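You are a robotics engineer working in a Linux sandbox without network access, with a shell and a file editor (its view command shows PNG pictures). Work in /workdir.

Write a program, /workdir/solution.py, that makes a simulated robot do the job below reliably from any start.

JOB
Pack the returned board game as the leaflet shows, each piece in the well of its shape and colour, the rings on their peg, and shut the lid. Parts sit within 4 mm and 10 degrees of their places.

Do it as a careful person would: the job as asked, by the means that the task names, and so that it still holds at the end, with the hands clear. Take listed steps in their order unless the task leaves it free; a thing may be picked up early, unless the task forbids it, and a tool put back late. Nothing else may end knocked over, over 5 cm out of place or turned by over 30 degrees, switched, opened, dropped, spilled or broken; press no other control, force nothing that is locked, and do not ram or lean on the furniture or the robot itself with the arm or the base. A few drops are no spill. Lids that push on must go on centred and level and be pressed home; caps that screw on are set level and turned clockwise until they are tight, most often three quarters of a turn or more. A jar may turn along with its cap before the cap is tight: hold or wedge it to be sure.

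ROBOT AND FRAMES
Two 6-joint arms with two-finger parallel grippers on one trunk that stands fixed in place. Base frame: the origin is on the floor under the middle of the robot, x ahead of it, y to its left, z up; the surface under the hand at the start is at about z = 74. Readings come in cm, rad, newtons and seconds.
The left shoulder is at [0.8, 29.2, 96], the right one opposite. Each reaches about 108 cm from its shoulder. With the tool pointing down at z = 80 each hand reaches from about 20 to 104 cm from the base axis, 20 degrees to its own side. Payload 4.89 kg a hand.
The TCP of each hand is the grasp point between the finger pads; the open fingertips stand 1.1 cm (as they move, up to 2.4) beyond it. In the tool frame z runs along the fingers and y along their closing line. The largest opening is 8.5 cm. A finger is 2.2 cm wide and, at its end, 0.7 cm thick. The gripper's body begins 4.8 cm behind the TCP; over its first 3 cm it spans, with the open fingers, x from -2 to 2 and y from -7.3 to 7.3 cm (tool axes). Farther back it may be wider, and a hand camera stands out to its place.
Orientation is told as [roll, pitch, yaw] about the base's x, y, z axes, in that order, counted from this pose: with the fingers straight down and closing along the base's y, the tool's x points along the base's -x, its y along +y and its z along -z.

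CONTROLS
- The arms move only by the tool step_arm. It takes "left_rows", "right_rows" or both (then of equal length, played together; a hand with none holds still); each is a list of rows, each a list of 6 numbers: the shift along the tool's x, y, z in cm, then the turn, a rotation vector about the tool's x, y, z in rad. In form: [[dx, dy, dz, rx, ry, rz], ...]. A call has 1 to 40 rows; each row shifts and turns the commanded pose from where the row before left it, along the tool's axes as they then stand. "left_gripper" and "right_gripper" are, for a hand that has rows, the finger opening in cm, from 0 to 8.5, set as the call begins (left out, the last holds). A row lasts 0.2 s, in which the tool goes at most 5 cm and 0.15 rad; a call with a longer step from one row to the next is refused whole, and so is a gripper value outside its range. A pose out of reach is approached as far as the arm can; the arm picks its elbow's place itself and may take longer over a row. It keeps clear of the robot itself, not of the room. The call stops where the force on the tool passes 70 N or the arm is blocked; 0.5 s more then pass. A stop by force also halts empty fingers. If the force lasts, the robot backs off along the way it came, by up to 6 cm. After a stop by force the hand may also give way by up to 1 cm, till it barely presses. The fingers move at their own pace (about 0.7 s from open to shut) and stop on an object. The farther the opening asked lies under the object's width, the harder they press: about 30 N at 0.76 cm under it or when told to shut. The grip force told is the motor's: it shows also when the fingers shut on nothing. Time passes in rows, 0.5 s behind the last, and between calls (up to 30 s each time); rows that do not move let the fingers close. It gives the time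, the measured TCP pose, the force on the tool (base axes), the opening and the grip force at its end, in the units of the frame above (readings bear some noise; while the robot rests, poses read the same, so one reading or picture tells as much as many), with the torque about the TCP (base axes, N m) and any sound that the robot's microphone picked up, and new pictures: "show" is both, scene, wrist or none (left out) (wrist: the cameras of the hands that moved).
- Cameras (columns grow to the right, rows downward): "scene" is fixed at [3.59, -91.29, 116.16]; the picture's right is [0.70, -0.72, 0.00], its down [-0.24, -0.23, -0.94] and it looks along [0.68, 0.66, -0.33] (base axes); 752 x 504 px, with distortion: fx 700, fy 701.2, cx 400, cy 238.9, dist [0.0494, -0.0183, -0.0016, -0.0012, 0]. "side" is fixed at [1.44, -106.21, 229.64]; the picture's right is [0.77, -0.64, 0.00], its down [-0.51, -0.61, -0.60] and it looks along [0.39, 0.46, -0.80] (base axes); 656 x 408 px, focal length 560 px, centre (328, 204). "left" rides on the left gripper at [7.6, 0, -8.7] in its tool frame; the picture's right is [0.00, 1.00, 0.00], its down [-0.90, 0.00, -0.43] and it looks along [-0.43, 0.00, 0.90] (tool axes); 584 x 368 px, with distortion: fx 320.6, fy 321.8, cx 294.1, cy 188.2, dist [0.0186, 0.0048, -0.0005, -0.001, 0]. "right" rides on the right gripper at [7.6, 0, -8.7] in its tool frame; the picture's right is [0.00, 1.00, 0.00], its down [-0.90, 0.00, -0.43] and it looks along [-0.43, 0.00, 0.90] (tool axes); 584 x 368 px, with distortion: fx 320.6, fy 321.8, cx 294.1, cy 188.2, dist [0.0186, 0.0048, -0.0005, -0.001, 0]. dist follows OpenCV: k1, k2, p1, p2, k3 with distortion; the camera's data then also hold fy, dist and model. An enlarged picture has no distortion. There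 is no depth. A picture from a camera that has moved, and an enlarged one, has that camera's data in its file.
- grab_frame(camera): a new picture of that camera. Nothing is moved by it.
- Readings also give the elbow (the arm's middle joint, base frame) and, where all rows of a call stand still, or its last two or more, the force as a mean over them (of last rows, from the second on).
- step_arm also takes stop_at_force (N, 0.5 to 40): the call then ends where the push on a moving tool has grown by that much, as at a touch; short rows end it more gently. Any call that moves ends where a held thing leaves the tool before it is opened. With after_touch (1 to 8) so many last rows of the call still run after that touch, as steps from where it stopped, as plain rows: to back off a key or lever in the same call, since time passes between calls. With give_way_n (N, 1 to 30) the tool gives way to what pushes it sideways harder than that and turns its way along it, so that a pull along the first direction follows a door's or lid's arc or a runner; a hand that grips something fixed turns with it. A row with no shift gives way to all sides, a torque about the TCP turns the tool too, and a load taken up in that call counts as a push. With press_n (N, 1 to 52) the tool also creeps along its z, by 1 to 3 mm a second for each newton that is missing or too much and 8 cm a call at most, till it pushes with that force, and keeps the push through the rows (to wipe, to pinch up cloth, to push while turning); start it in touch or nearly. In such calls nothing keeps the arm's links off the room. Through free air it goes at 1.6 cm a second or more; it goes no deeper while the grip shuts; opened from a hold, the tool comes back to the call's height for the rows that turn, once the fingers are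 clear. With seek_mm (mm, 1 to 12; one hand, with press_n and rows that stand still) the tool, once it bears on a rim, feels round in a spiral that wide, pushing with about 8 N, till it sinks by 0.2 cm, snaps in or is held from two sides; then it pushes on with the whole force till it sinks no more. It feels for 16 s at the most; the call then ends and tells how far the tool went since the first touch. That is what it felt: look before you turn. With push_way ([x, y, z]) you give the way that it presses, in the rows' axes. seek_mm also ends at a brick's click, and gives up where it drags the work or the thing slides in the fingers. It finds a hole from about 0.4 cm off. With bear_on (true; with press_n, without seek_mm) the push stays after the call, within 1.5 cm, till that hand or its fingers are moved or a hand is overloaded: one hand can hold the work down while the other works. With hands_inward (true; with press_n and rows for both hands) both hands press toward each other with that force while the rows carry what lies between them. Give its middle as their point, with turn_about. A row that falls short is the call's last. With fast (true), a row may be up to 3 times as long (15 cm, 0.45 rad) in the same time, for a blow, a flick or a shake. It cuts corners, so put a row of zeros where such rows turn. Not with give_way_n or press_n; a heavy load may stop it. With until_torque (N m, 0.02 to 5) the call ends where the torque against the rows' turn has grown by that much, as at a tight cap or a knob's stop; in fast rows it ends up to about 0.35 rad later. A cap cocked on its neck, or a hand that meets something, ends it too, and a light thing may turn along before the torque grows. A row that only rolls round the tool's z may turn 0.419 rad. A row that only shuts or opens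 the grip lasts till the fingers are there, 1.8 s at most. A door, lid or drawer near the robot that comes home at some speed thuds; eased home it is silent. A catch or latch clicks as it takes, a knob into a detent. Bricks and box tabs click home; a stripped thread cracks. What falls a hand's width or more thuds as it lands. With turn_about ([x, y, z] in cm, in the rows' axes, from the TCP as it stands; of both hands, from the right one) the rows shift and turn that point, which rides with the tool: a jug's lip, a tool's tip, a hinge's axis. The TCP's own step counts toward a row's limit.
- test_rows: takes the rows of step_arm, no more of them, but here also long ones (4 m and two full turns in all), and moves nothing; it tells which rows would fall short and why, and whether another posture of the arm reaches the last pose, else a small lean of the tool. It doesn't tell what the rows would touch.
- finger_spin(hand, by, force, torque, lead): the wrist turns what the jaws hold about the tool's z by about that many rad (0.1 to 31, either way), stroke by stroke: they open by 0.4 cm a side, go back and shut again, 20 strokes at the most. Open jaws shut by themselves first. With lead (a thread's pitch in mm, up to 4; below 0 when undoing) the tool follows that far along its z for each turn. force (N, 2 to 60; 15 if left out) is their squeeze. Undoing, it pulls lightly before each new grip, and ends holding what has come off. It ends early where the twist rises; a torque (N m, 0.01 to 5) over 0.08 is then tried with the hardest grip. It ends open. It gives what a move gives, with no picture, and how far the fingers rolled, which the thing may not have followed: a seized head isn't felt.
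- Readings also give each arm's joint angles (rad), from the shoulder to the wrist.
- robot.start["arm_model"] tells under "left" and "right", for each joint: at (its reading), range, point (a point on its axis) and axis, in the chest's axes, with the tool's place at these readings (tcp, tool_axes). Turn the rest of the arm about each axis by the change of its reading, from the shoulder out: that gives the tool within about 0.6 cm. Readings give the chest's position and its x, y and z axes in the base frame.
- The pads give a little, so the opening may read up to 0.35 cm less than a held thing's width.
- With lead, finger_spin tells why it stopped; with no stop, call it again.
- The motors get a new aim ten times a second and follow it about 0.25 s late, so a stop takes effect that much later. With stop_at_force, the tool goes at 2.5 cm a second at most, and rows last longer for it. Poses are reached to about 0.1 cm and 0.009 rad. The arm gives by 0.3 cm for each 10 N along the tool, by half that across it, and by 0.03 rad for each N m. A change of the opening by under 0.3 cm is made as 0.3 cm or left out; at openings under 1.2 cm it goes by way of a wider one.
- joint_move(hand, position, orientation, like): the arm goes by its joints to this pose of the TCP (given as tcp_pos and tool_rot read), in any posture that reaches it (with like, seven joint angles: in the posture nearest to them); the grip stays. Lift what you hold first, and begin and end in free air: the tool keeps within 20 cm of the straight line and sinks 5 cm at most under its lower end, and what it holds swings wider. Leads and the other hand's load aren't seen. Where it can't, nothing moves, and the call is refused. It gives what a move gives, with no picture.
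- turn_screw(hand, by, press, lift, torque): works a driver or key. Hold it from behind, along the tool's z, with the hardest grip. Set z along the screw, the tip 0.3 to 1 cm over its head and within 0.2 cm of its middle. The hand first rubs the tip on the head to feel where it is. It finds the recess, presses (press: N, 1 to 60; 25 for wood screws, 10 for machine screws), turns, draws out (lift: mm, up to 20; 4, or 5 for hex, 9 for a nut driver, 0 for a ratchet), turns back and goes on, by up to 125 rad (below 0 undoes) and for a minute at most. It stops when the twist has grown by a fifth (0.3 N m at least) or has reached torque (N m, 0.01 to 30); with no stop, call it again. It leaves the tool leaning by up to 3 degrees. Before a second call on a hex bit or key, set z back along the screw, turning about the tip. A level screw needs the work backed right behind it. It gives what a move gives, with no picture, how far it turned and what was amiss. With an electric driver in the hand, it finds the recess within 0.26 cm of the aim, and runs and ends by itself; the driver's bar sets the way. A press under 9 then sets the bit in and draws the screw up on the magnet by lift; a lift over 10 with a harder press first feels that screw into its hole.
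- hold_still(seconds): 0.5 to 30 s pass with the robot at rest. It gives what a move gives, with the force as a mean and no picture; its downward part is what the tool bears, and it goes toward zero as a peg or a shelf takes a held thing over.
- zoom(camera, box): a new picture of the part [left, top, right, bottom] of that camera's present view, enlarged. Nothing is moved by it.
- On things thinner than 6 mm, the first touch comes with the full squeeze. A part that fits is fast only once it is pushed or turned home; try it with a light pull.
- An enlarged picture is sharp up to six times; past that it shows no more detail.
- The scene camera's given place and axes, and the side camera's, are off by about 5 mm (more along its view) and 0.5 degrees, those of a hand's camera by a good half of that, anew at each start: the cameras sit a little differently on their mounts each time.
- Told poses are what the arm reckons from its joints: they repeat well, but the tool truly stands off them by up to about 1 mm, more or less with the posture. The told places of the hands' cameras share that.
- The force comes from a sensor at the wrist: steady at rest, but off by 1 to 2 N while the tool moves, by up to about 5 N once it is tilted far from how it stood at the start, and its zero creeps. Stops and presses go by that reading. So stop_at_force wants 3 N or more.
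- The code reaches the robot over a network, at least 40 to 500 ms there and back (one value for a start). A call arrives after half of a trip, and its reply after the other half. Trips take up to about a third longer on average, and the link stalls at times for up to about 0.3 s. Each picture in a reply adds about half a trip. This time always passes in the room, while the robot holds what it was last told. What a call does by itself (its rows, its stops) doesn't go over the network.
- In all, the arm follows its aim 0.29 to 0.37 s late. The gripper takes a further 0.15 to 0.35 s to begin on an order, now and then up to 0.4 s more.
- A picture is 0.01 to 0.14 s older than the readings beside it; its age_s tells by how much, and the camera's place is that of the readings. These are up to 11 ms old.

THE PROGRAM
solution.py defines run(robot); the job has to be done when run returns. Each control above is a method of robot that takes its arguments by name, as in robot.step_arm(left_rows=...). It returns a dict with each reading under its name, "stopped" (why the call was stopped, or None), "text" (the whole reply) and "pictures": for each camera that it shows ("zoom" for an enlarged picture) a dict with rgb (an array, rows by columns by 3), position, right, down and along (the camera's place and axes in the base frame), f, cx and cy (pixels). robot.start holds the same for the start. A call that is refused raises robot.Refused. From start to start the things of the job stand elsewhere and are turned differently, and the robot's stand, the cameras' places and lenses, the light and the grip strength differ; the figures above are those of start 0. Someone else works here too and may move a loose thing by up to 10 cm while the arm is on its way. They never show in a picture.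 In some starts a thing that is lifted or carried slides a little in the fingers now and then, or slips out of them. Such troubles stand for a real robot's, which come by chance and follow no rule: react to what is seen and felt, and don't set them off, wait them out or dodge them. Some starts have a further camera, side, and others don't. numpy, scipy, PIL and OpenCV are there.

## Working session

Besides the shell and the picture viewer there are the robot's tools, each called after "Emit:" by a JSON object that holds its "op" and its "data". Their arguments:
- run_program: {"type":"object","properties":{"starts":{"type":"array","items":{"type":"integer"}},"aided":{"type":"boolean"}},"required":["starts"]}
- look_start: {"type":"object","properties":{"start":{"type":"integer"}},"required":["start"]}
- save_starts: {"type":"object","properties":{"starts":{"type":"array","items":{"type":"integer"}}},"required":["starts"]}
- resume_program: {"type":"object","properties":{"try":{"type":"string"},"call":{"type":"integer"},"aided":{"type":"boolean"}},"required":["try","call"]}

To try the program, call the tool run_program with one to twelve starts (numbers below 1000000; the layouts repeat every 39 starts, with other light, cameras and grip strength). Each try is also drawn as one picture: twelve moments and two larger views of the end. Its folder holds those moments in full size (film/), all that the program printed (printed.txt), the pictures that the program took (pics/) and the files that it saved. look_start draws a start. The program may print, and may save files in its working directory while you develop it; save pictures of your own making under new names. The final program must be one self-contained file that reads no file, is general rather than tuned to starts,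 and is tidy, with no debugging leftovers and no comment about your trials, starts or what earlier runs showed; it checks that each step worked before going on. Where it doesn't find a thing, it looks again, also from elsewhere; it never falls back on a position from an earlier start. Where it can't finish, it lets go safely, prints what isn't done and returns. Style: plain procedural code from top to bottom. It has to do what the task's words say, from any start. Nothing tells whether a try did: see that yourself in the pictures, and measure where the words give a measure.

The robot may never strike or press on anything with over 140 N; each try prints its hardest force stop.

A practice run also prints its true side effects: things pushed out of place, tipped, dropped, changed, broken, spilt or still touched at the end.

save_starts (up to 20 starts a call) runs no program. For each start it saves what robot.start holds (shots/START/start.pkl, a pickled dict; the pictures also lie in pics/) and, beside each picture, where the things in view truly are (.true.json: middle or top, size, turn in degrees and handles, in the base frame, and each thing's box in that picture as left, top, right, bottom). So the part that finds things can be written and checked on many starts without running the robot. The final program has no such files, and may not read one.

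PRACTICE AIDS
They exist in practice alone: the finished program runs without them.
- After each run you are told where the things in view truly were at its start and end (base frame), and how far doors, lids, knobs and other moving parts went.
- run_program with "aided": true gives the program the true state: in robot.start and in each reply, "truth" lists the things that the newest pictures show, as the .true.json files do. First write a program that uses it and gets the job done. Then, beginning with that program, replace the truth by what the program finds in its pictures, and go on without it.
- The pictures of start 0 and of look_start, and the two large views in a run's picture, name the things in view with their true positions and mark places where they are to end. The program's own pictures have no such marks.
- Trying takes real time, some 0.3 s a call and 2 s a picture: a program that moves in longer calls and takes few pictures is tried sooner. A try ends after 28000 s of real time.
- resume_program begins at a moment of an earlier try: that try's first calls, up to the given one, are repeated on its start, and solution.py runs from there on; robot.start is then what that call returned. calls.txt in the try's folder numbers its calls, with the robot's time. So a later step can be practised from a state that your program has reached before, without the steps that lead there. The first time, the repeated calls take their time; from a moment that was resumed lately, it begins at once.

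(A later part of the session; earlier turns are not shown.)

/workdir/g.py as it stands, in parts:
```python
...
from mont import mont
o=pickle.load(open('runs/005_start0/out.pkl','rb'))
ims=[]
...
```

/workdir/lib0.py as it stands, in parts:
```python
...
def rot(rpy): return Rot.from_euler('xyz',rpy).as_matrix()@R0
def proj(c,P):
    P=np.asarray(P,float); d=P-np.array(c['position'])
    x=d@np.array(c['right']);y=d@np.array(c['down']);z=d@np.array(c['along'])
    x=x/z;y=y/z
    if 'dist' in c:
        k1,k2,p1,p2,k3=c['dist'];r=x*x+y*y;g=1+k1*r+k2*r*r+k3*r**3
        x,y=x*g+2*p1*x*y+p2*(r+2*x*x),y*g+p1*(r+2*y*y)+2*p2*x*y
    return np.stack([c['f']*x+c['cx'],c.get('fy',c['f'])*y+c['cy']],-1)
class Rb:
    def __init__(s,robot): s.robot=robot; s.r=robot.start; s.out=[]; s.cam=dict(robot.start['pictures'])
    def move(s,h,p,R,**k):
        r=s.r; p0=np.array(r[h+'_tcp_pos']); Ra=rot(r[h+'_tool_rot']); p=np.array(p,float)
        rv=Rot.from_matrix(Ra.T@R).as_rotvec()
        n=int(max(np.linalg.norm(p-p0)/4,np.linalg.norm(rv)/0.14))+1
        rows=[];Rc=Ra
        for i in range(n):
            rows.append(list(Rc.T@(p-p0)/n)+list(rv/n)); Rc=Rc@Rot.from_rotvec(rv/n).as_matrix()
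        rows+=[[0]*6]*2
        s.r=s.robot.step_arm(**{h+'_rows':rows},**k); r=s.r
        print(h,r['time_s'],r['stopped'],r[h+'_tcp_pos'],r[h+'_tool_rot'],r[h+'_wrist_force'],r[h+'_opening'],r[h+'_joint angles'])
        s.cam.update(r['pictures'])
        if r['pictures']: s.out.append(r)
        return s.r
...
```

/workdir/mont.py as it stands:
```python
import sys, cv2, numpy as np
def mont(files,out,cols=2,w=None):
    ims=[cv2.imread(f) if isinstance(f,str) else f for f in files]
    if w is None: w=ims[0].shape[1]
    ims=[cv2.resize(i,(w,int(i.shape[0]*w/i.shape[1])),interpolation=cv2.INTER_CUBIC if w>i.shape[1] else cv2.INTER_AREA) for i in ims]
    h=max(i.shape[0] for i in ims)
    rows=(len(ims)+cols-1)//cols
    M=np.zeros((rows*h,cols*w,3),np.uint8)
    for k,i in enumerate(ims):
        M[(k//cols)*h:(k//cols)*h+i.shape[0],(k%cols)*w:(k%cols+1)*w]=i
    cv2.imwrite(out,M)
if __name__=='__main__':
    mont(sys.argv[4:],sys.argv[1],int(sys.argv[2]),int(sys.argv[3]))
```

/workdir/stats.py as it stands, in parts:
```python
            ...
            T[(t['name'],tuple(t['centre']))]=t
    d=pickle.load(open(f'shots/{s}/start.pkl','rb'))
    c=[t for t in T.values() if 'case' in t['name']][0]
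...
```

View /workdir/v/a.png

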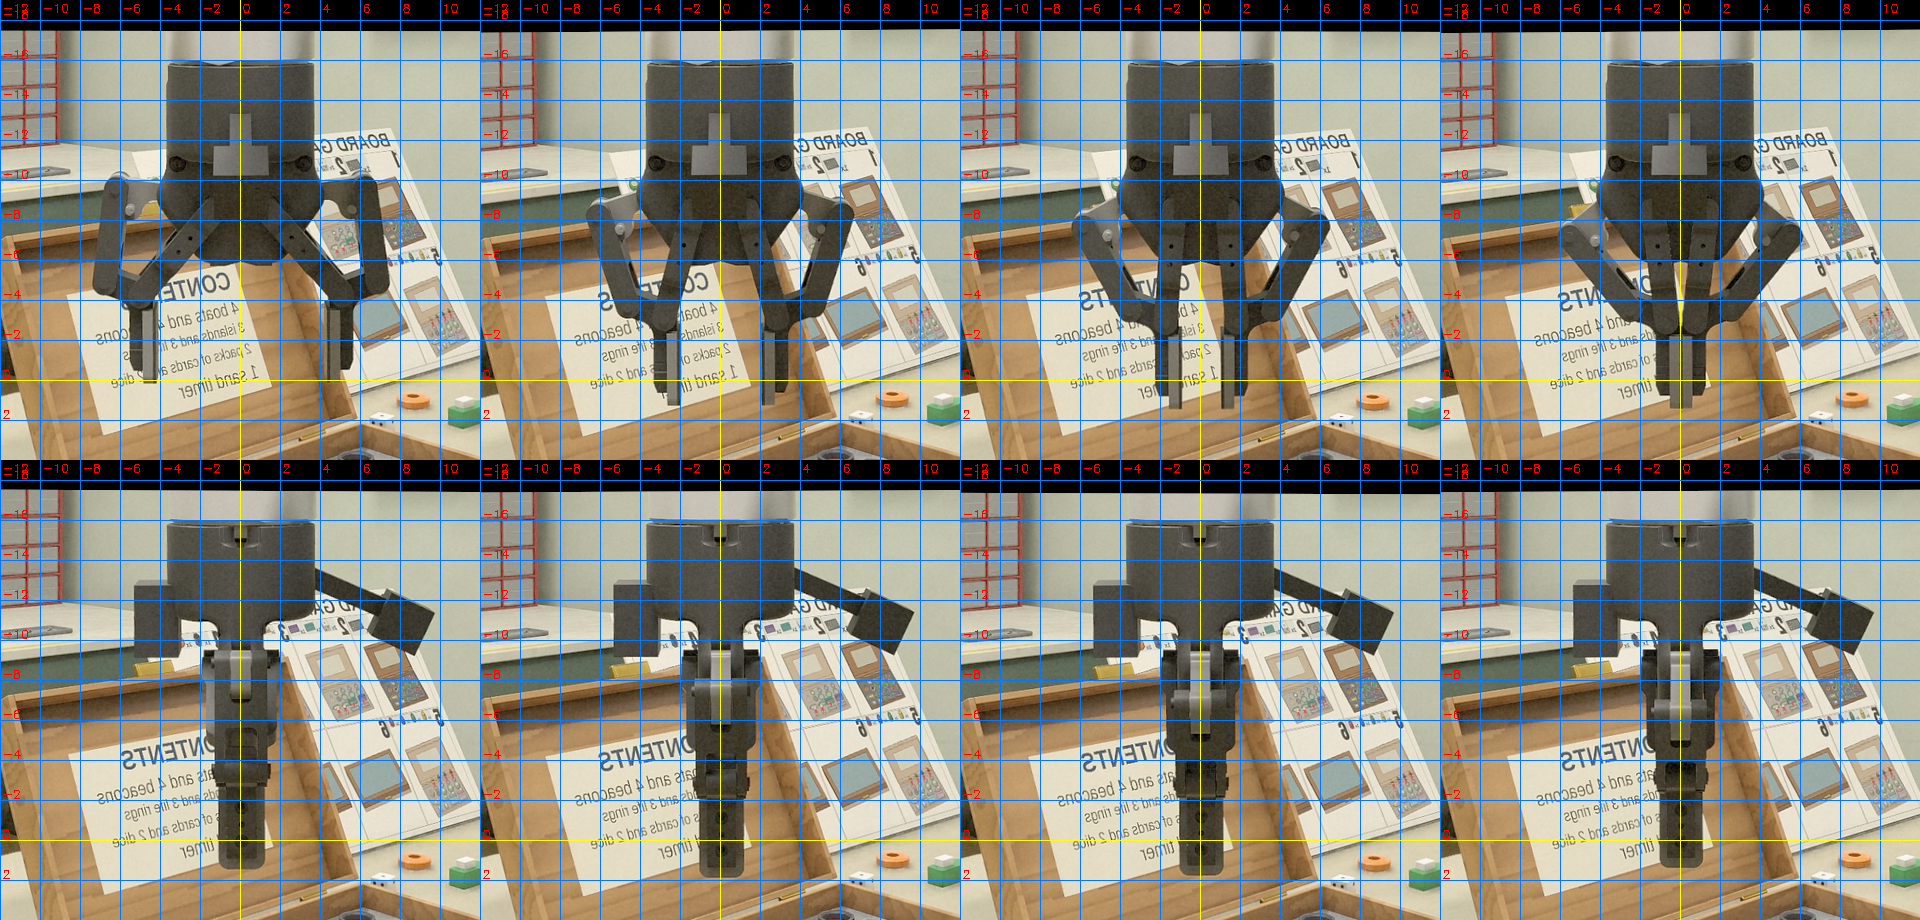

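View /workdir/v/b.png

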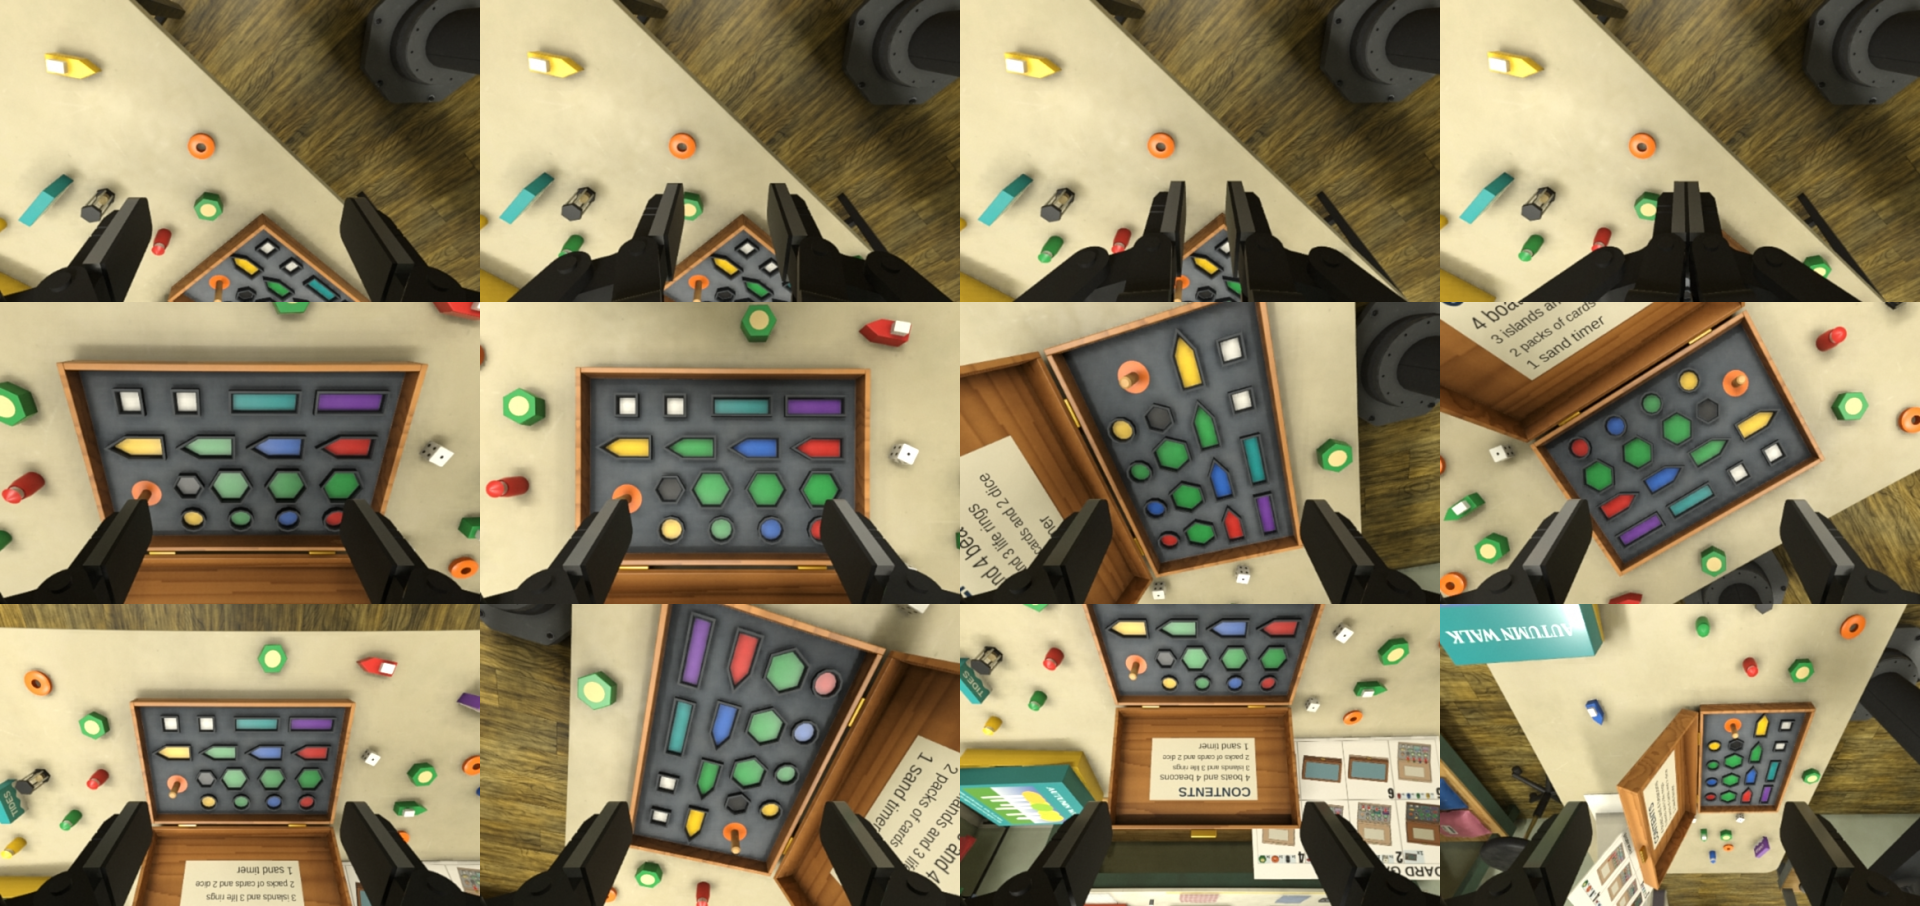

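```bash
cd /workdir; cat > g2.py <<'E'
import pickle,numpy as np,cv2,sys
from lib0 import *
from mont import mont
o=pickle.load(open('runs/005_start0/out.pkl','rb'))
V=[c for r in o if 'tcp' not in r for c in r['pictures'].values()][4:]
pickle.dump(V,open('views0.pkl','wb'))
print([(i,'dist' in c) for i,c in enumerate(V)])
S=50
u,v=np.meshgrid(np.arange(-18*S,18*S)/S,-np.arange(-12*S,12*S)/S)
P=np.stack([71.5+v,-15-u,0*u+75.6],-1)
acc=np.zeros(u.shape+(3,),np.uint8)
for c in V[5:10]:
    uv=proj(c,P).astype(np.float32)
    im=cv2.remap(np.ascontiguousarray(c['rgb'][...,::-1]),uv[...,0],uv[...,1],cv2.INTER_CUBIC)
    m=(uv[...,0]>1)&(uv[...,0]<582)&(uv[...,1]>1)&(uv[...,1]<364)
    acc[m]=im[m]
im=(255*(acc/255.)**0.7).astype(np.uint8)
for g in range(-18,18,2):
    cv2.line(im,((g+18)*S,0),((g+18)*S,9999),(0,255,255) if g==0 else (255,120,0),1); cv2.putText(im,str(g),((g+18)*S+2,12),0,.5,(0,0,255))
for g in range(-12,12,2):
    cv2.line(im,(0,(g+12)*S),(9999,(g+12)*S),(0,255,255) if g==0 else (255,120,0),1); cv2.putText(im,str(-g),(2,(g+12)*S-2),0,.5,(0,0,255))
cv2.imwrite('v/a.png',im)
E
python3 g2.py
```

```text
[(0, True), (1, False), (2, False), (3, False), (4, False), (5, True), (6, False), (7, False), (8, False), (9, False), (10, True), (11, False), (12, False), (13, False), (14, False), (15, True), (16, False), (17, False), (18, False), (19, False), (20, True), (21, True), (22, False), (23, False), (24, False), (25, False), (26, True), (27, False), (28, True), (29, False), (30, False)]
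```

View /workdir/v/a.png

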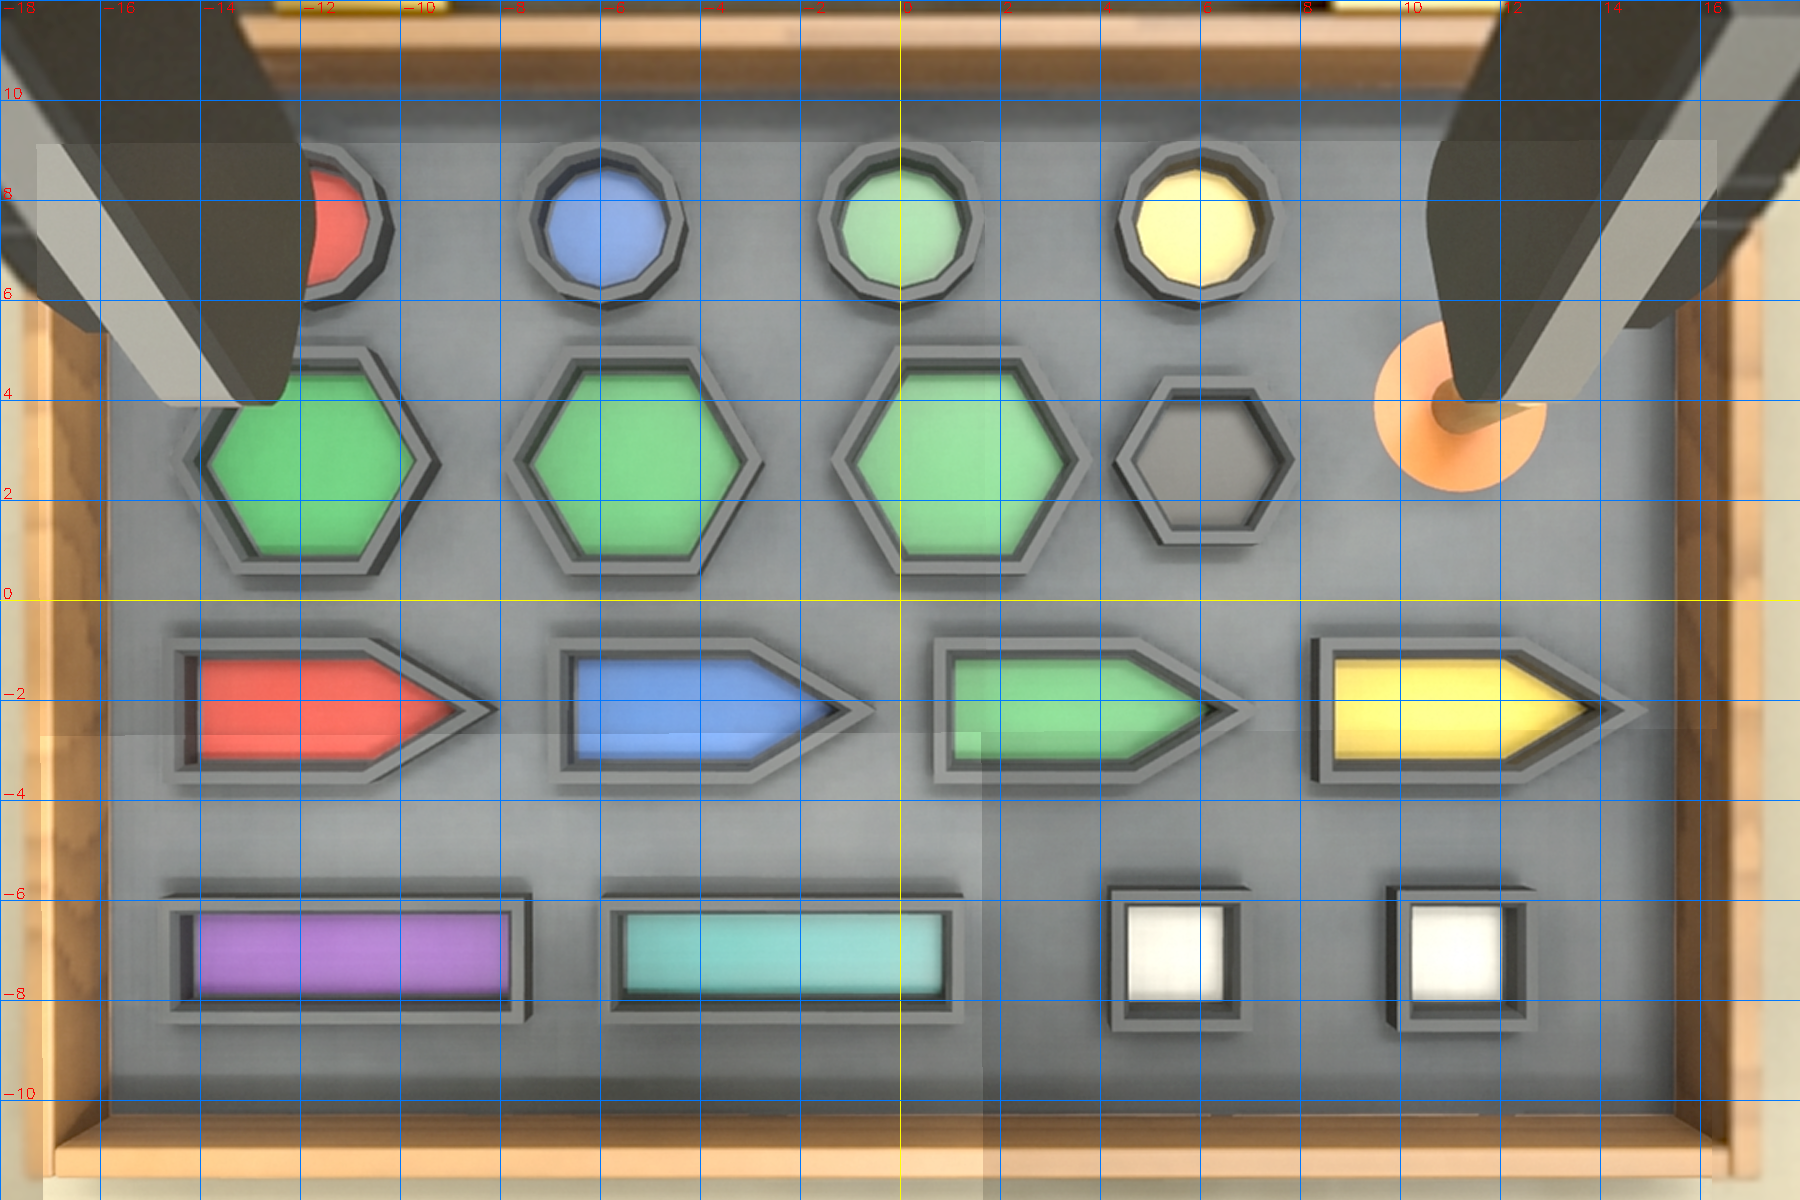

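```bash
cd /workdir; cat > g3.py <<'E'
import pickle,numpy as np,cv2,sys,json
from lib0 import *
from mont import mont
np.set_printoptions(precision=3,suppress=True,linewidth=200)
ims=[]
for s in range(39):
    d=pickle.load(open(f'shots/{s}/start.pkl','rb'))
    if s<6:
      for h in ('left','right'):
        c=d['pictures'][h];R=rot(d[h+'_tool_rot'])
        print(s,h,R.T@(c['position']-d[h+'_tcp_pos']),R.T@c['along'],R.T@c['right'],c['f'],c['cx'],c['cy'],c['dist'])
    S=3
    y,x=np.meshgrid(80-np.arange(160*S)/S,135-np.arange(95*S)/S)
    P=np.stack([x,y,0*x+74],-1)
    c=d['pictures']['side']
    uv=proj(c,P).astype(np.float32)
    im=cv2.remap(np.ascontiguousarray(c['rgb'][...,::-1]),uv[...,0],uv[...,1],cv2.INTER_LINEAR)
    cv2.putText(im,str(s),(2,20),0,.7,(0,0,255),2)
    ims.append(im)
mont(ims[:20],'v/a.png',4,480)
E
python3 g3.py
```

```text
0 left [ 7.66  0.1  -8.58] [-0.429  0.001  0.903] [ 0.     1.    -0.002] 320.6 294.1 188.2 [ 0.019  0.005 -0.001 -0.001  0.   ]
0 right [ 7.683 -0.032 -8.635] [-0.429  0.001  0.903] [-0.001  1.    -0.002] 320.6 294.1 188.2 [ 0.019  0.005 -0.001 -0.001  0.   ]
1 left [ 7.69  0.09 -8.56] [-0.432  0.001  0.902] [-0.001  1.    -0.001] 320.6 294.1 188.2 [ 0.019  0.005 -0.001 -0.001  0.   ]
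1 right [ 7.64 -0.08 -8.62] [-0.431 -0.     0.902] [-0.001  1.    -0.   ] 320.6 294.1 188.2 [ 0.019  0.005 -0.001 -0.001  0.   ]
2 left [ 7.69  0.1  -8.58] [-0.431  0.001  0.902] [-0.     1.    -0.001] 320.6 294.1 188.2 [ 0.019  0.005 -0.001 -0.001  0.   ]
2 right [ 7.64 -0.06 -8.63] [-0.431  0.001  0.902] [-0.     1.    -0.001] 320.6 294.1 188.2 [ 0.019  0.005 -0.001 -0.001  0.   ]
3 left [ 7.73 -0.01 -8.6 ] [-0.429  0.     0.903] [0. 1. 0.] 320.6 294.1 188.2 [ 0.019  0.005 -0.001 -0.001  0.   ]
3 right [ 7.59  -0.022 -8.63 ] [-0.429  0.     0.903] [-0.001  1.    -0.001] 320.6 294.1 188.2 [ 0.019  0.005 -0.001 -0.001  0.   ]
4 left [ 7.71  0.08 -8.59] [-0.431 -0.003  0.902] [-0.     1.     0.003] 320.6 294.1 188.2 [ 0.019  0.005 -0.001 -0.001  0.   ]
4 right [ 7.62 -0.07 -8.61] [-0.43  -0.002  0.903] [0.    1.    0.002] 320.6 294.1 188.2 [ 0.019  0.005 -0.001 -0.001  0.   ]
5 left [ 7.63  -0.043 -8.61 ] [-0.43  -0.001  0.903] [0.002 1.    0.002] 320.6 294.1 188.2 [ 0.019  0.005 -0.001 -0.001  0.   ]
5 right [ 7.48  0.03 -8.36] [-0.43   0.     0.903] [0.002 1.    0.001] 320.6 294.1 188.2 [ 0.019  0.005 -0.001 -0.001  0.   ]
```

View /workdir/v/a.png

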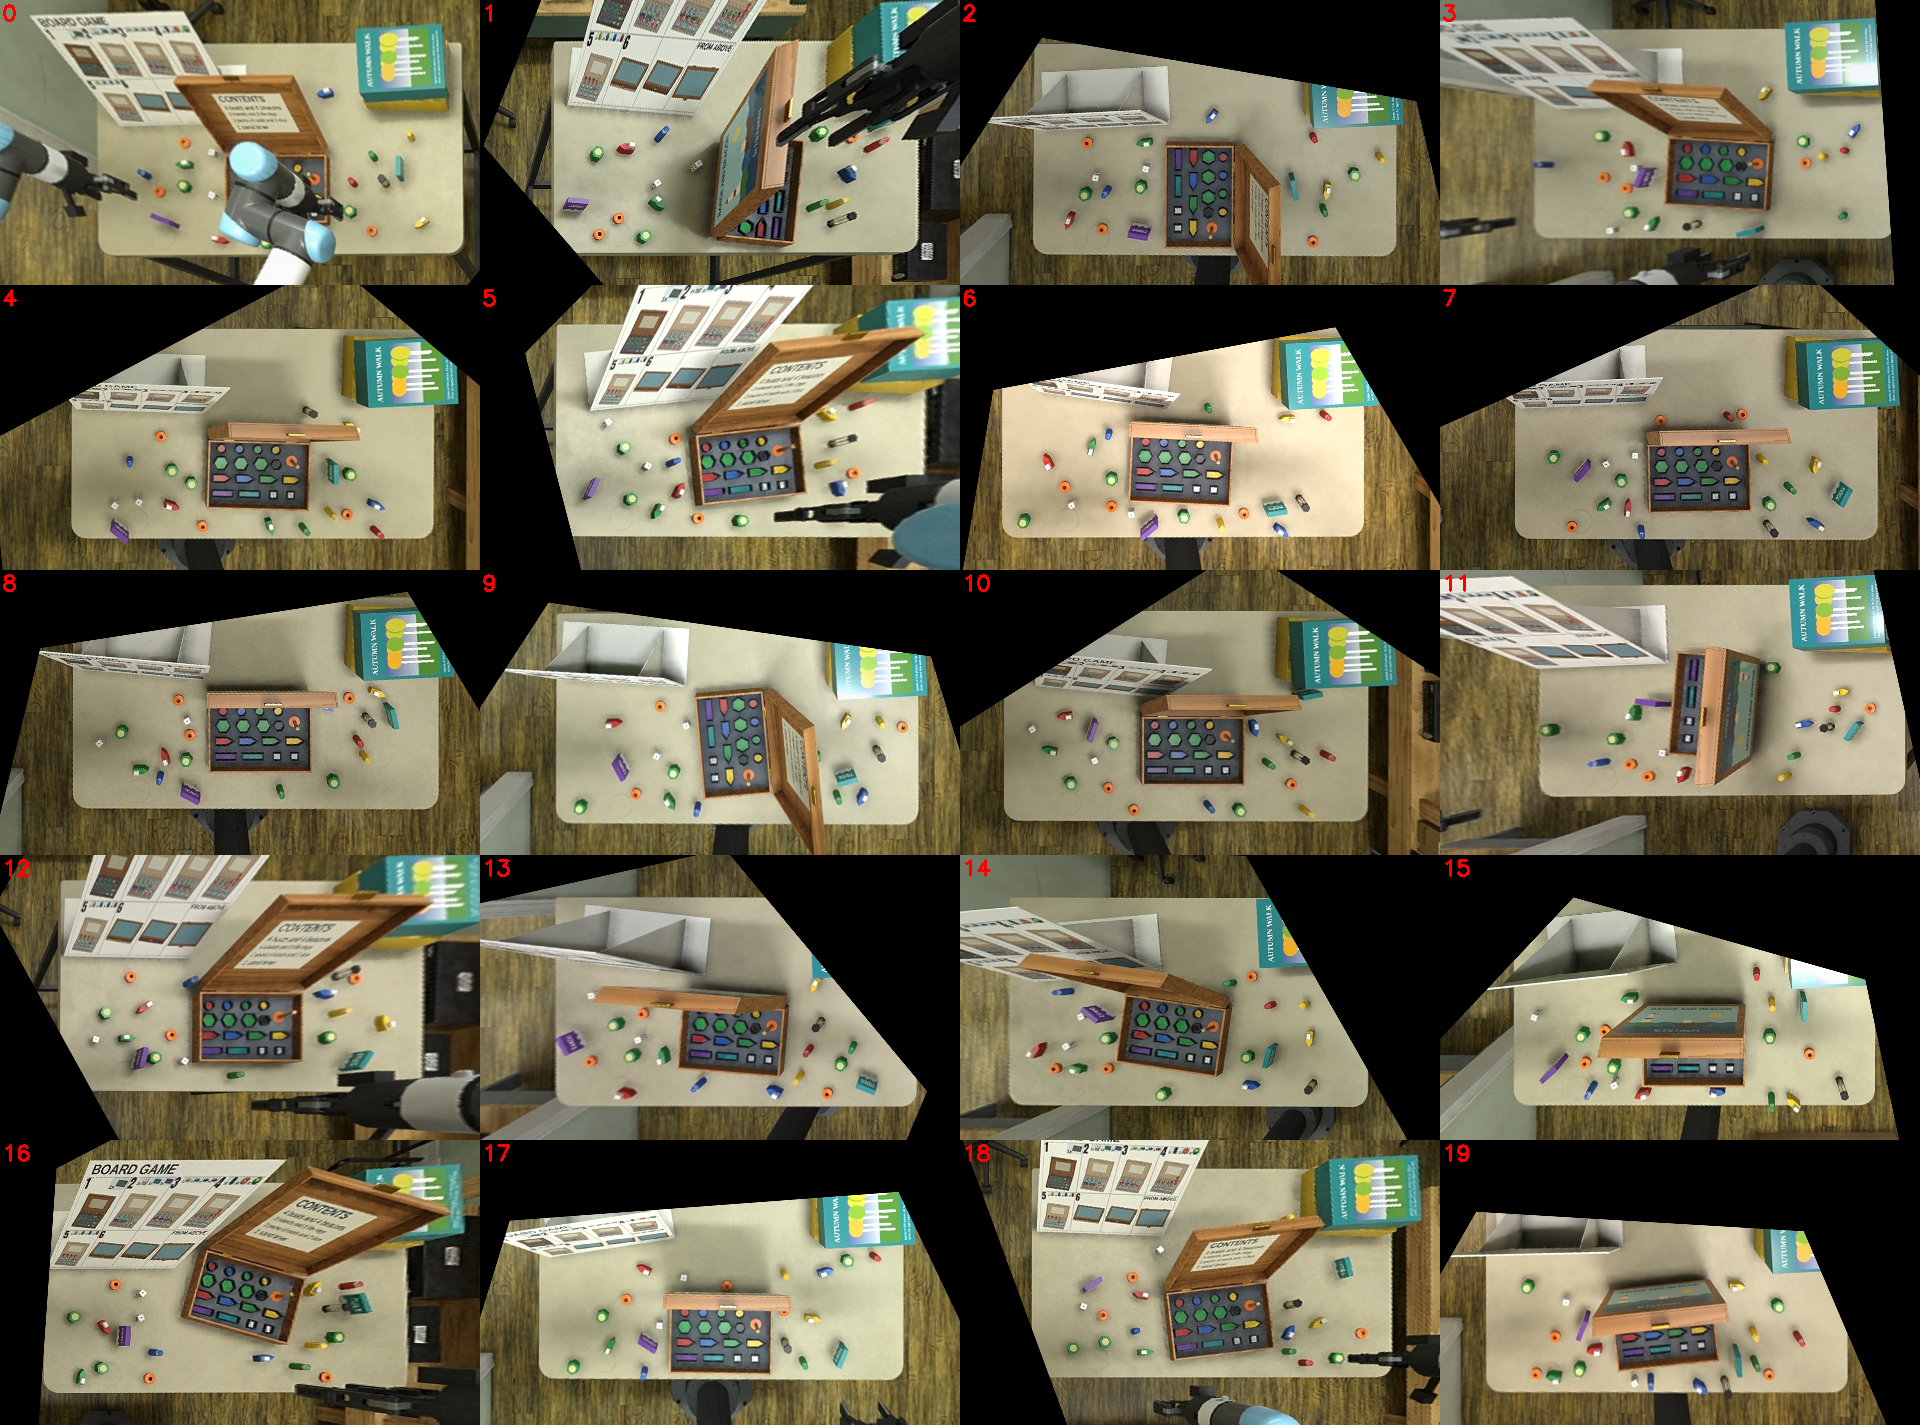

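```bash
cd /workdir; cat > vis0.py <<'E'
import numpy as np, cv2
from scipy.spatial.transform import Rotation
from scipy.spatial import ConvexHull
def pose(p=(0,0,0),rv=(0,0,0)):
    T=np.eye(4); T[:3,:3]=Rotation.from_rotvec(rv).as_matrix(); T[:3,3]=p; return T
def apply(T,P): return np.asarray(P,float)@T[:3,:3].T+T[:3,3]
inv=np.linalg.inv
def told(c):
    T=np.eye(4); u,_,vt=np.linalg.svd(np.stack([c['right'],c['down'],c['along']],1)); T[:3,:3]=u@vt; T[:3,3]=c['position']; return T
def pix(c,Q):
    x=Q[...,0]/Q[...,2];y=Q[...,1]/Q[...,2]
    if 'dist' in c:
        k1,k2,p1,p2,k3=c['dist'];r=x*x+y*y;g=1+k1*r+k2*r*r+k3*r**3
        x,y=x*g+2*p1*x*y+p2*(r+2*x*x),y*g+p1*(r+2*y*y)+2*p2*x*y
    return np.stack([c['f']*x+c['cx'],c.get('fy',c['f'])*y+c['cy']],-1)
def ngon(n,r,a=0):
    t=a+np.arange(n)*2*np.pi/n; return r*np.stack([np.cos(t),np.sin(t)],1)
def rect(a,b): return np.array([[-a,-b],[a,-b],[a,b],[-a,b]])/2
def grow(P,d):
    e=np.roll(P,-1,0)-P; n=np.stack([e[:,1],-e[:,0]],1)/np.linalg.norm(e,axis=1)[:,None]; m=np.roll(n,1,0)
    return P+d*(n+m)/(1+(n*m).sum(1))[:,None]
def search(img,uv,nn,reach,sign=None):
    t=np.arange(-reach-1,reach+1.01,0.5)
    tt=np.stack([-nn[:,1],nn[:,0]],1); pr=0
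    for o in (-1.5,0,1.5):
        q=(uv[:,None]+t[None,:,None]*nn[:,None]+o*tt[:,None]).astype(np.float32)
        pr=pr+cv2.remap(img,q[...,0],q[...,1],cv2.INTER_LINEAR)/3
    d=pr[:,2:]-pr[:,:-2]; t=t[1:-1]
    g=np.linalg.norm(d,axis=2)
    if sign is not None:
        s=d.sum(2)/1.73*sign[:,None]; g=np.where(sign[:,None]!=0,np.maximum(s,0),g)
    pk=(g[:,1:-1]>=g[:,:-2])&(g[:,1:-1]>g[:,2:])
    sc=np.where(pk,g[:,1:-1]*np.exp(-0.5*(t[1:-1]/(reach*0.7))**2),0)
    k=sc.argmax(1)+1; i=np.arange(len(k))
    a,b,c=g[i,k-1],g[i,k],g[i,k+1]
    off=t[k]+0.25*(a-c)/np.minimum(a-2*b+c,-1e-6)
    return off,np.where(sc.max(1)>0,b,0)
E
cat > ba_case.py <<'E'
import pickle,sys
from vis0 import *
from scipy.optimize import least_squares
np.set_printoptions(precision=3,suppress=True,linewidth=200)
V=pickle.load(open('views0.pkl','rb'))[:26]
par=dict(floor=0.6,rim=1.4,wall=3.0,th=0.25,gap=0.2,L=16.6,W=11.1,wt=0.6,bl=2.6,bs=0.75,bb=2.6,hex=2.1,thex=1.4,bea=1.1,die=1.9,pl=6.4,pw=1.6,bw=2.0,disc=1.7,pu=11.25,pv=3.9)
C=dict(pk=[(-11.1,-7.1),(-2.3,-7.1)],d=[(5.7,-7.1),(11.3,-7.1)],b=[(-11.6,-2.1),(-3.9,-2.1),(3.8,-2.1),(11.5,-2.1)],i=[(-11.8,2.9),(-5.2,2.9),(1.4,2.9)],t=[(6.2,2.9)],k=[(-11.8,7.7),(-5.8,7.7),(0.2,7.7),(6.2,7.7)])
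for k,l in C.items():
    for j,(u,v) in enumerate(l): par[f'{k}{j}u']=u; par[f'{k}{j}v']=v
names=list(par)
def model(p):
    sh=dict(pk=rect(p['pl'],p['pw']),d=rect(p['die'],p['die']),b=np.array([[-2.6,-p['bw']/2],[p['bs'],-p['bw']/2],[p['bb'],0],[p['bs'],p['bw']/2],[-2.6,p['bw']/2]]),i=ngon(6,p['hex']),t=ngon(6,p['thex']),k=ngon(12,p['bea']))
    out=[]
    def add(poly,z,side,kind):
        for a,b in zip(poly,np.roll(poly,-1,0)):
            e=(b-a)/np.linalg.norm(b-a)
            for f in (0.3,0.5,0.7) if kind<3 else np.linspace(.05,.95,20):
                out.append([*(a+(b-a)*f),z,e[0],e[1],side,kind])
    for k,l in C.items():
        for j in range(len(l)):
            c=np.array([p[f'{k}{j}u'],p[f'{k}{j}v']])
            add(grow(sh[k],p['gap'])+c,p['rim'],-1,0)
            add(grow(sh[k],p['gap']+p['th'])+c,p['rim'],1,0)
            add(sh[k]+c,p['floor'],-1,1)
    add(ngon(24,p['disc'])+[p['pu'],p['pv']],p['floor'],1,2)
    add(rect(2*p['L']-2*p['wt'],2*p['W']-2*p['wt']),p['wall'],-1,3)
    add(rect(2*p['L'],2*p['W']),p['wall'],1,4)
    return np.array(out)
groups=[0]*5+[1]*5+[2]*5+[3]*5+[4]+[5]*5
def cams(x):
    X=pose(x[:3],x[3:6]); Tc=pose([71.5+x[6],-15+x[7],74],[0,0,-np.pi/2+x[8]])
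    return [inv(told(c)@X@pose(x[9+6*g:12+6*g],x[12+6*g:15+6*g]))@Tc for c,g in zip(V,groups)]
nc=9+36
x=np.r_[np.zeros(nc),[par[n] for n in names]]
x0=x.copy(); sig=np.r_[[.3]*3,[.006]*3,[.05,.05,.005],([.05]*3+[.001]*3)*6,[0.3]*len(names)]
imgs=[cv2.GaussianBlur(c['rgb'].astype(np.float32),(0,0),0.8) for c in V]
for it,reach in enumerate([.3,.25,.2,.15,.12,.1,.08]):
    M=model(dict(zip(names,x[nc:]))); obs=[]; p=dict(zip(names,x[nc:]))
    for c,T,img in zip(V,cams(x),imgs):
        eye=inv(T)[:3,3]; P=M[:,:3]; n=np.c_[M[:,4],-M[:,3],0*M[:,3]]*M[:,5:6]
        d=eye-P; face=(d*n).sum(1)/d[:,2]
        ok=np.where(M[:,6]==0,face>0.15,np.where(M[:,6]==1,face>-0.1,np.where(M[:,6]==3,face>0.05,True)))
        top=P+d*((p['wall']-P[:,2])/d[:,2])[:,None]
        ok&=(M[:,6]>=3)|((abs(top[:,0])<15.8)&(abs(top[:,1])<10.3))
        ok&=~((M[:,6]==4)&(M[:,1]>10.9))
        Q=apply(T,P); uv=pix(c,Q); ok&=(uv[:,0]>12)&(uv[:,0]<572)&(uv[:,1]>12)&(uv[:,1]<354)
        ok&=~((Q[:,1]/Q[:,2]>0.14)&(abs(Q[:,0]/Q[:,2])>0.33))
        if 'dist' in c and it>1: ok&=M[:,6]>=3
        idx=np.where(ok)[0]
        if not len(idx): obs.append(None); continue
        e=pix(c,apply(T,P+0.01*np.c_[M[:,3:5],0*M[:,3]]))-uv; e/=np.linalg.norm(e,axis=1)[:,None]
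        nn=np.c_[-e[:,1],e[:,0]]; nn*=np.sign(((pix(c,apply(T,P+.01*n))-uv)*nn).sum(1))[:,None]
        sc=c['f']/np.median(Q[:,2])
        off,g=search(img,uv[idx],nn[idx],max(2,round(reach*sc)),np.array([-1,1,0,-1,0])[M[idx,6].astype(int)])
        k=g>4; idx=idx[k]
        obs.append((idx,uv[idx]+off[k,None]*nn[idx],nn[idx]))
    def res(x):
        M=model(dict(zip(names,x[nc:])))
        return np.concatenate([((pix(c,apply(T,M[o[0],:3]))-o[1])*o[2]).sum(1) for c,T,o in zip(V,cams(x),obs) if o]+[(x-x0)/sig])
    r=least_squares(res,x,loss='cauchy',f_scale=max(0.5,2-it*.5),x_scale=sig,max_nfev=6); x=r.x
    print(it,len(r.fun),np.median(abs(r.fun)))
print(x[:9]);print(x[9:nc].reshape(6,6))
print({n:round(v,3) for n,v in zip(names,x[nc:].tolist())})
pickle.dump(x,open('ba0.pkl','wb'))
M=model(dict(zip(names,x[nc:])))
from mont import mont
ims=[]
for i in (1,3,12,14,19,22):
    im=cv2.resize(V[i]['rgb'][...,::-1],None,fx=1.1,fy=1.1)
    uv=pix(V[i],apply(cams(x)[i],M[obs[i][0],:3]))
    for q in uv: cv2.circle(im,tuple(np.int32(((q+.5)*1.1-.5)*16)),16,(0,0,255),-1,cv2.LINE_AA,4)
    ims.append(im)
mont(ims,'v/a.png',3)
E
time python3 ba_case.py
```

```text
0 6566 0.5300474770044359
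1 6758 0.3198359825792951
2 3913 0.28036337747252776
3 3930 0.19792859375468533
4 3925 0.1289908070568335
5 3920 0.12386958145322587
6 3900 0.1204073092824252
[-0.242  0.115  0.248  0.004  0.002 -0.001  0.001 -0.039  0.002]
[[ 0.009 -0.004  0.016  0.001 -0.    -0.   ]
 [-0.006 -0.016 -0.018 -0.    -0.     0.   ]
 [-0.009 -0.005 -0.004  0.001  0.001  0.   ]
 [-0.009  0.009  0.035 -0.     0.002  0.   ]
 [ 0.013  0.004  0.003 -0.     0.    -0.   ]
 [ 0.001  0.013 -0.01  -0.001 -0.    -0.001]]
{'floor': 0.619, 'rim': 1.377, 'wall': 2.711, 'th': 0.244, 'gap': 0.205, 'L': 16.624, 'W': 11.1, 'wt': 0.543, 'bl': 2.6, 'bs': 0.926, 'bb': 2.649, 'hex': 2.118, 'thex': 1.42, 'bea': 1.214, 'die': 1.925, 'pl': 6.439, 'pw': 1.622, 'bw': 2.029, 'disc': 1.773, 'pu': 11.613, 'pv': 4.0, 'pk0u': -11.048, 'pk0v': -7.218, 'pk1u': -2.226, 'pk1v': -7.222, 'd0u': 5.796, 'd0v': -7.226, 'd1u': 11.511, 'd1v': -7.228, 'b0u': -11.569, 'b0v': -2.211, 'b1u': -3.847, 'b1v': -2.216, 'b2u': 3.873, 'b2v': -2.215, 'b3u': 11.595, 'b3v': -2.216, 'i0u': -11.85, 'i0v': 2.801, 'i1u': -5.235, 'i1v': 2.799, 'i2u': 1.386, 'i2v': 2.799, 't0u': 6.397, 't0v': 2.801, 'k0u': -11.848, 'k0v': 7.612, 'k1u': -5.835, 'k1v': 7.61, 'k2u': 0.183, 'k2v': 7.612, 'k3u': 6.201, 'k3v': 7.613}
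real	0m25.549s
user	0m28.613s
sys	0m0.227s
```

View /workdir/v/a.png

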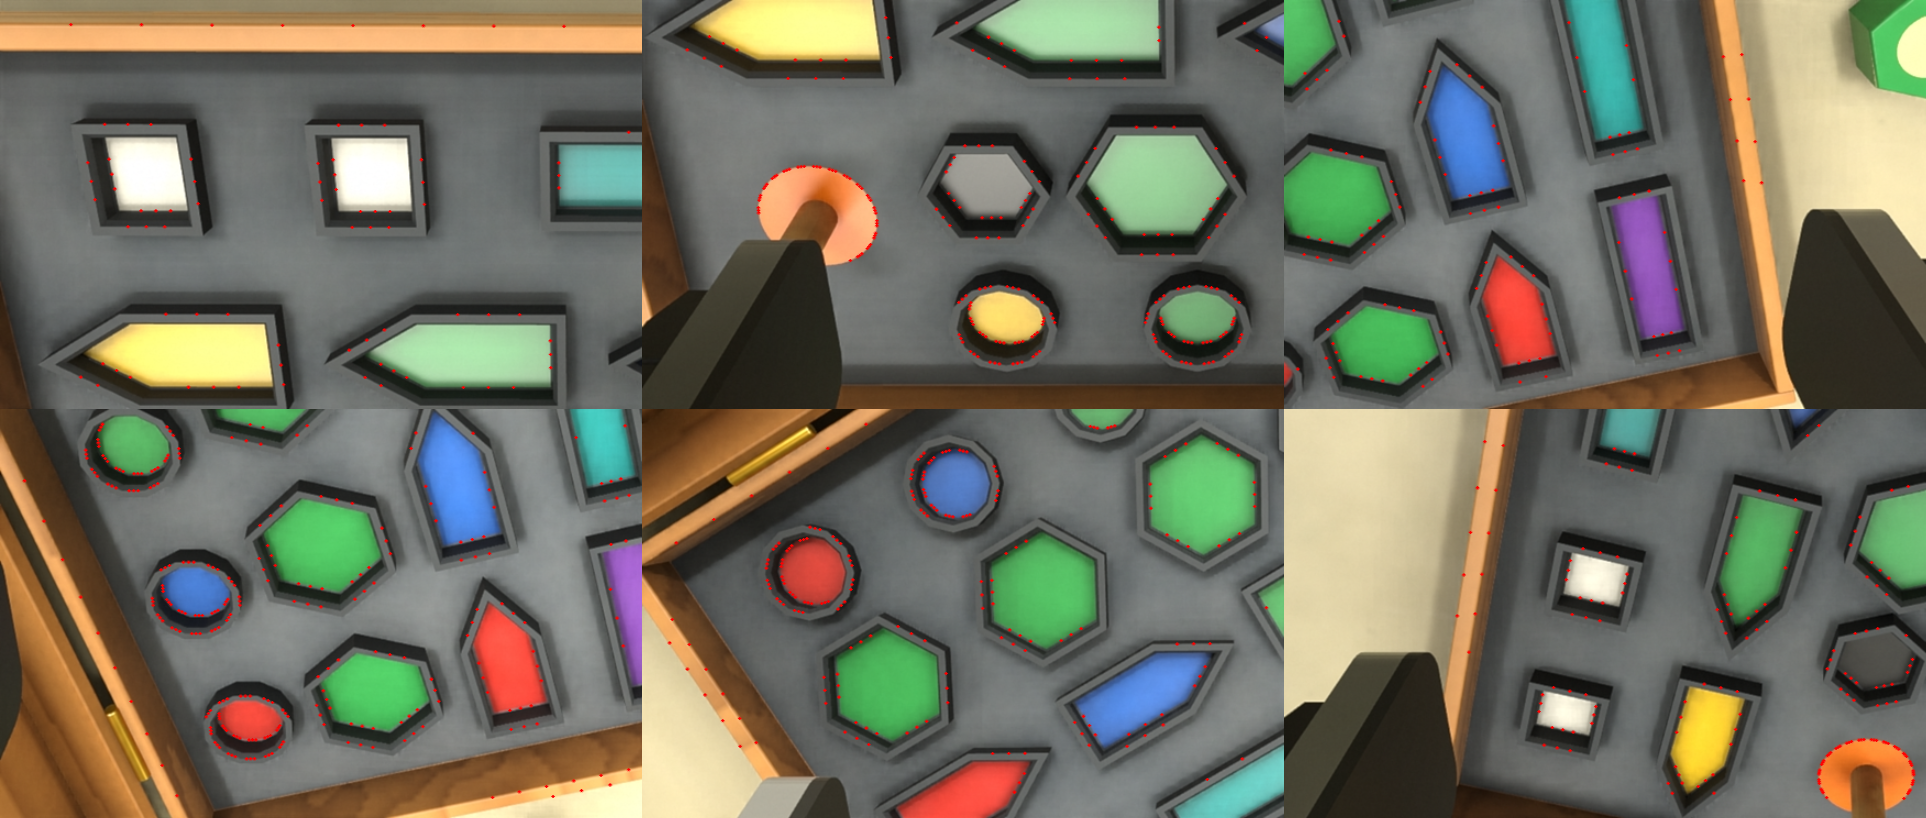

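```bash
cd /workdir; cat > g4.py <<'E'
import pickle,sys
from vis0 import *
from mont import mont
V=pickle.load(open('views0.pkl','rb')); x=pickle.load(open('ba0.pkl','rb')); X=pose(x[:3],x[3:6])
Tc=pose([71.5+x[6],-15+x[7],74],[0,0,-np.pi/2+x[8]])
def rectify(c,O,A,B,ar,br,S,step=1,X=X):
    a,b=np.meshgrid(ar[0]+np.arange(int((ar[1]-ar[0])*S))/S,br[1]-np.arange(int((br[1]-br[0])*S))/S)
    P=np.array(O,float)+a[...,None]*np.array(A)+b[...,None]*np.array(B)
    uv=pix(c,apply(inv(told(c)@X),P)).astype(np.float32)
    im=cv2.remap(np.ascontiguousarray(c['rgb'][...,::-1]),uv[...,0],uv[...,1],cv2.INTER_CUBIC)
    im=(255*(im/255.)**0.8).astype(np.uint8)
    for g in np.arange(np.ceil(ar[0]/step)*step,ar[1],step):
        q=int(round((g-ar[0])*S)); im[::3,q]=(255,0,0); cv2.putText(im,'%g'%g,(q+2,12),0,.45,(0,0,255))
    for g in np.arange(np.ceil(br[0]/step+1e-6)*step,br[1],step):
        q=int(round((br[1]-g)*S)); im[q,::3]=(255,0,0); cv2.putText(im,'%g'%g,(2,q-2),0,.45,(0,0,255))
    return im
if __name__=='__main__':
    ims=[rectify(V[28],apply(Tc,[16.6,0,0]),Tc[:3,1],Tc[:3,2],(4,30),(0,26),24,2),
      rectify(V[30],apply(Tc,[16.6,0,0]),Tc[:3,1],Tc[:3,2],(8,18),(-1,9),62,1),
      rectify(V[29],apply(Tc,[1.8,0,0]),Tc[:3,1],Tc[:3,2],(15,25),(18,28),62,1)]
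    o=pickle.load(open('runs/004_start0/out.pkl','rb'))
    Z=[r['pictures']['zoom'] for r in o if 'zoom' in r['pictures']]
    for c,P in ((Z[9],(74,-50,74)),):
        d=np.array(P)-c['position']; d[2]=0; d/=np.linalg.norm(d)
        ims.append(rectify(c,P,[d[1],-d[0],0],[0,0,1],(-3,3),(-1,5),103,.5))
    ims.append(cv2.resize(V[27]['rgb'][...,::-1],(620,390)))
    ims.append(cv2.resize(V[29]['rgb'][...,::-1],(620,390)))
    mont(ims,'v/a.png',3)
E
python3 g4.py
```

```text
(no output)
```

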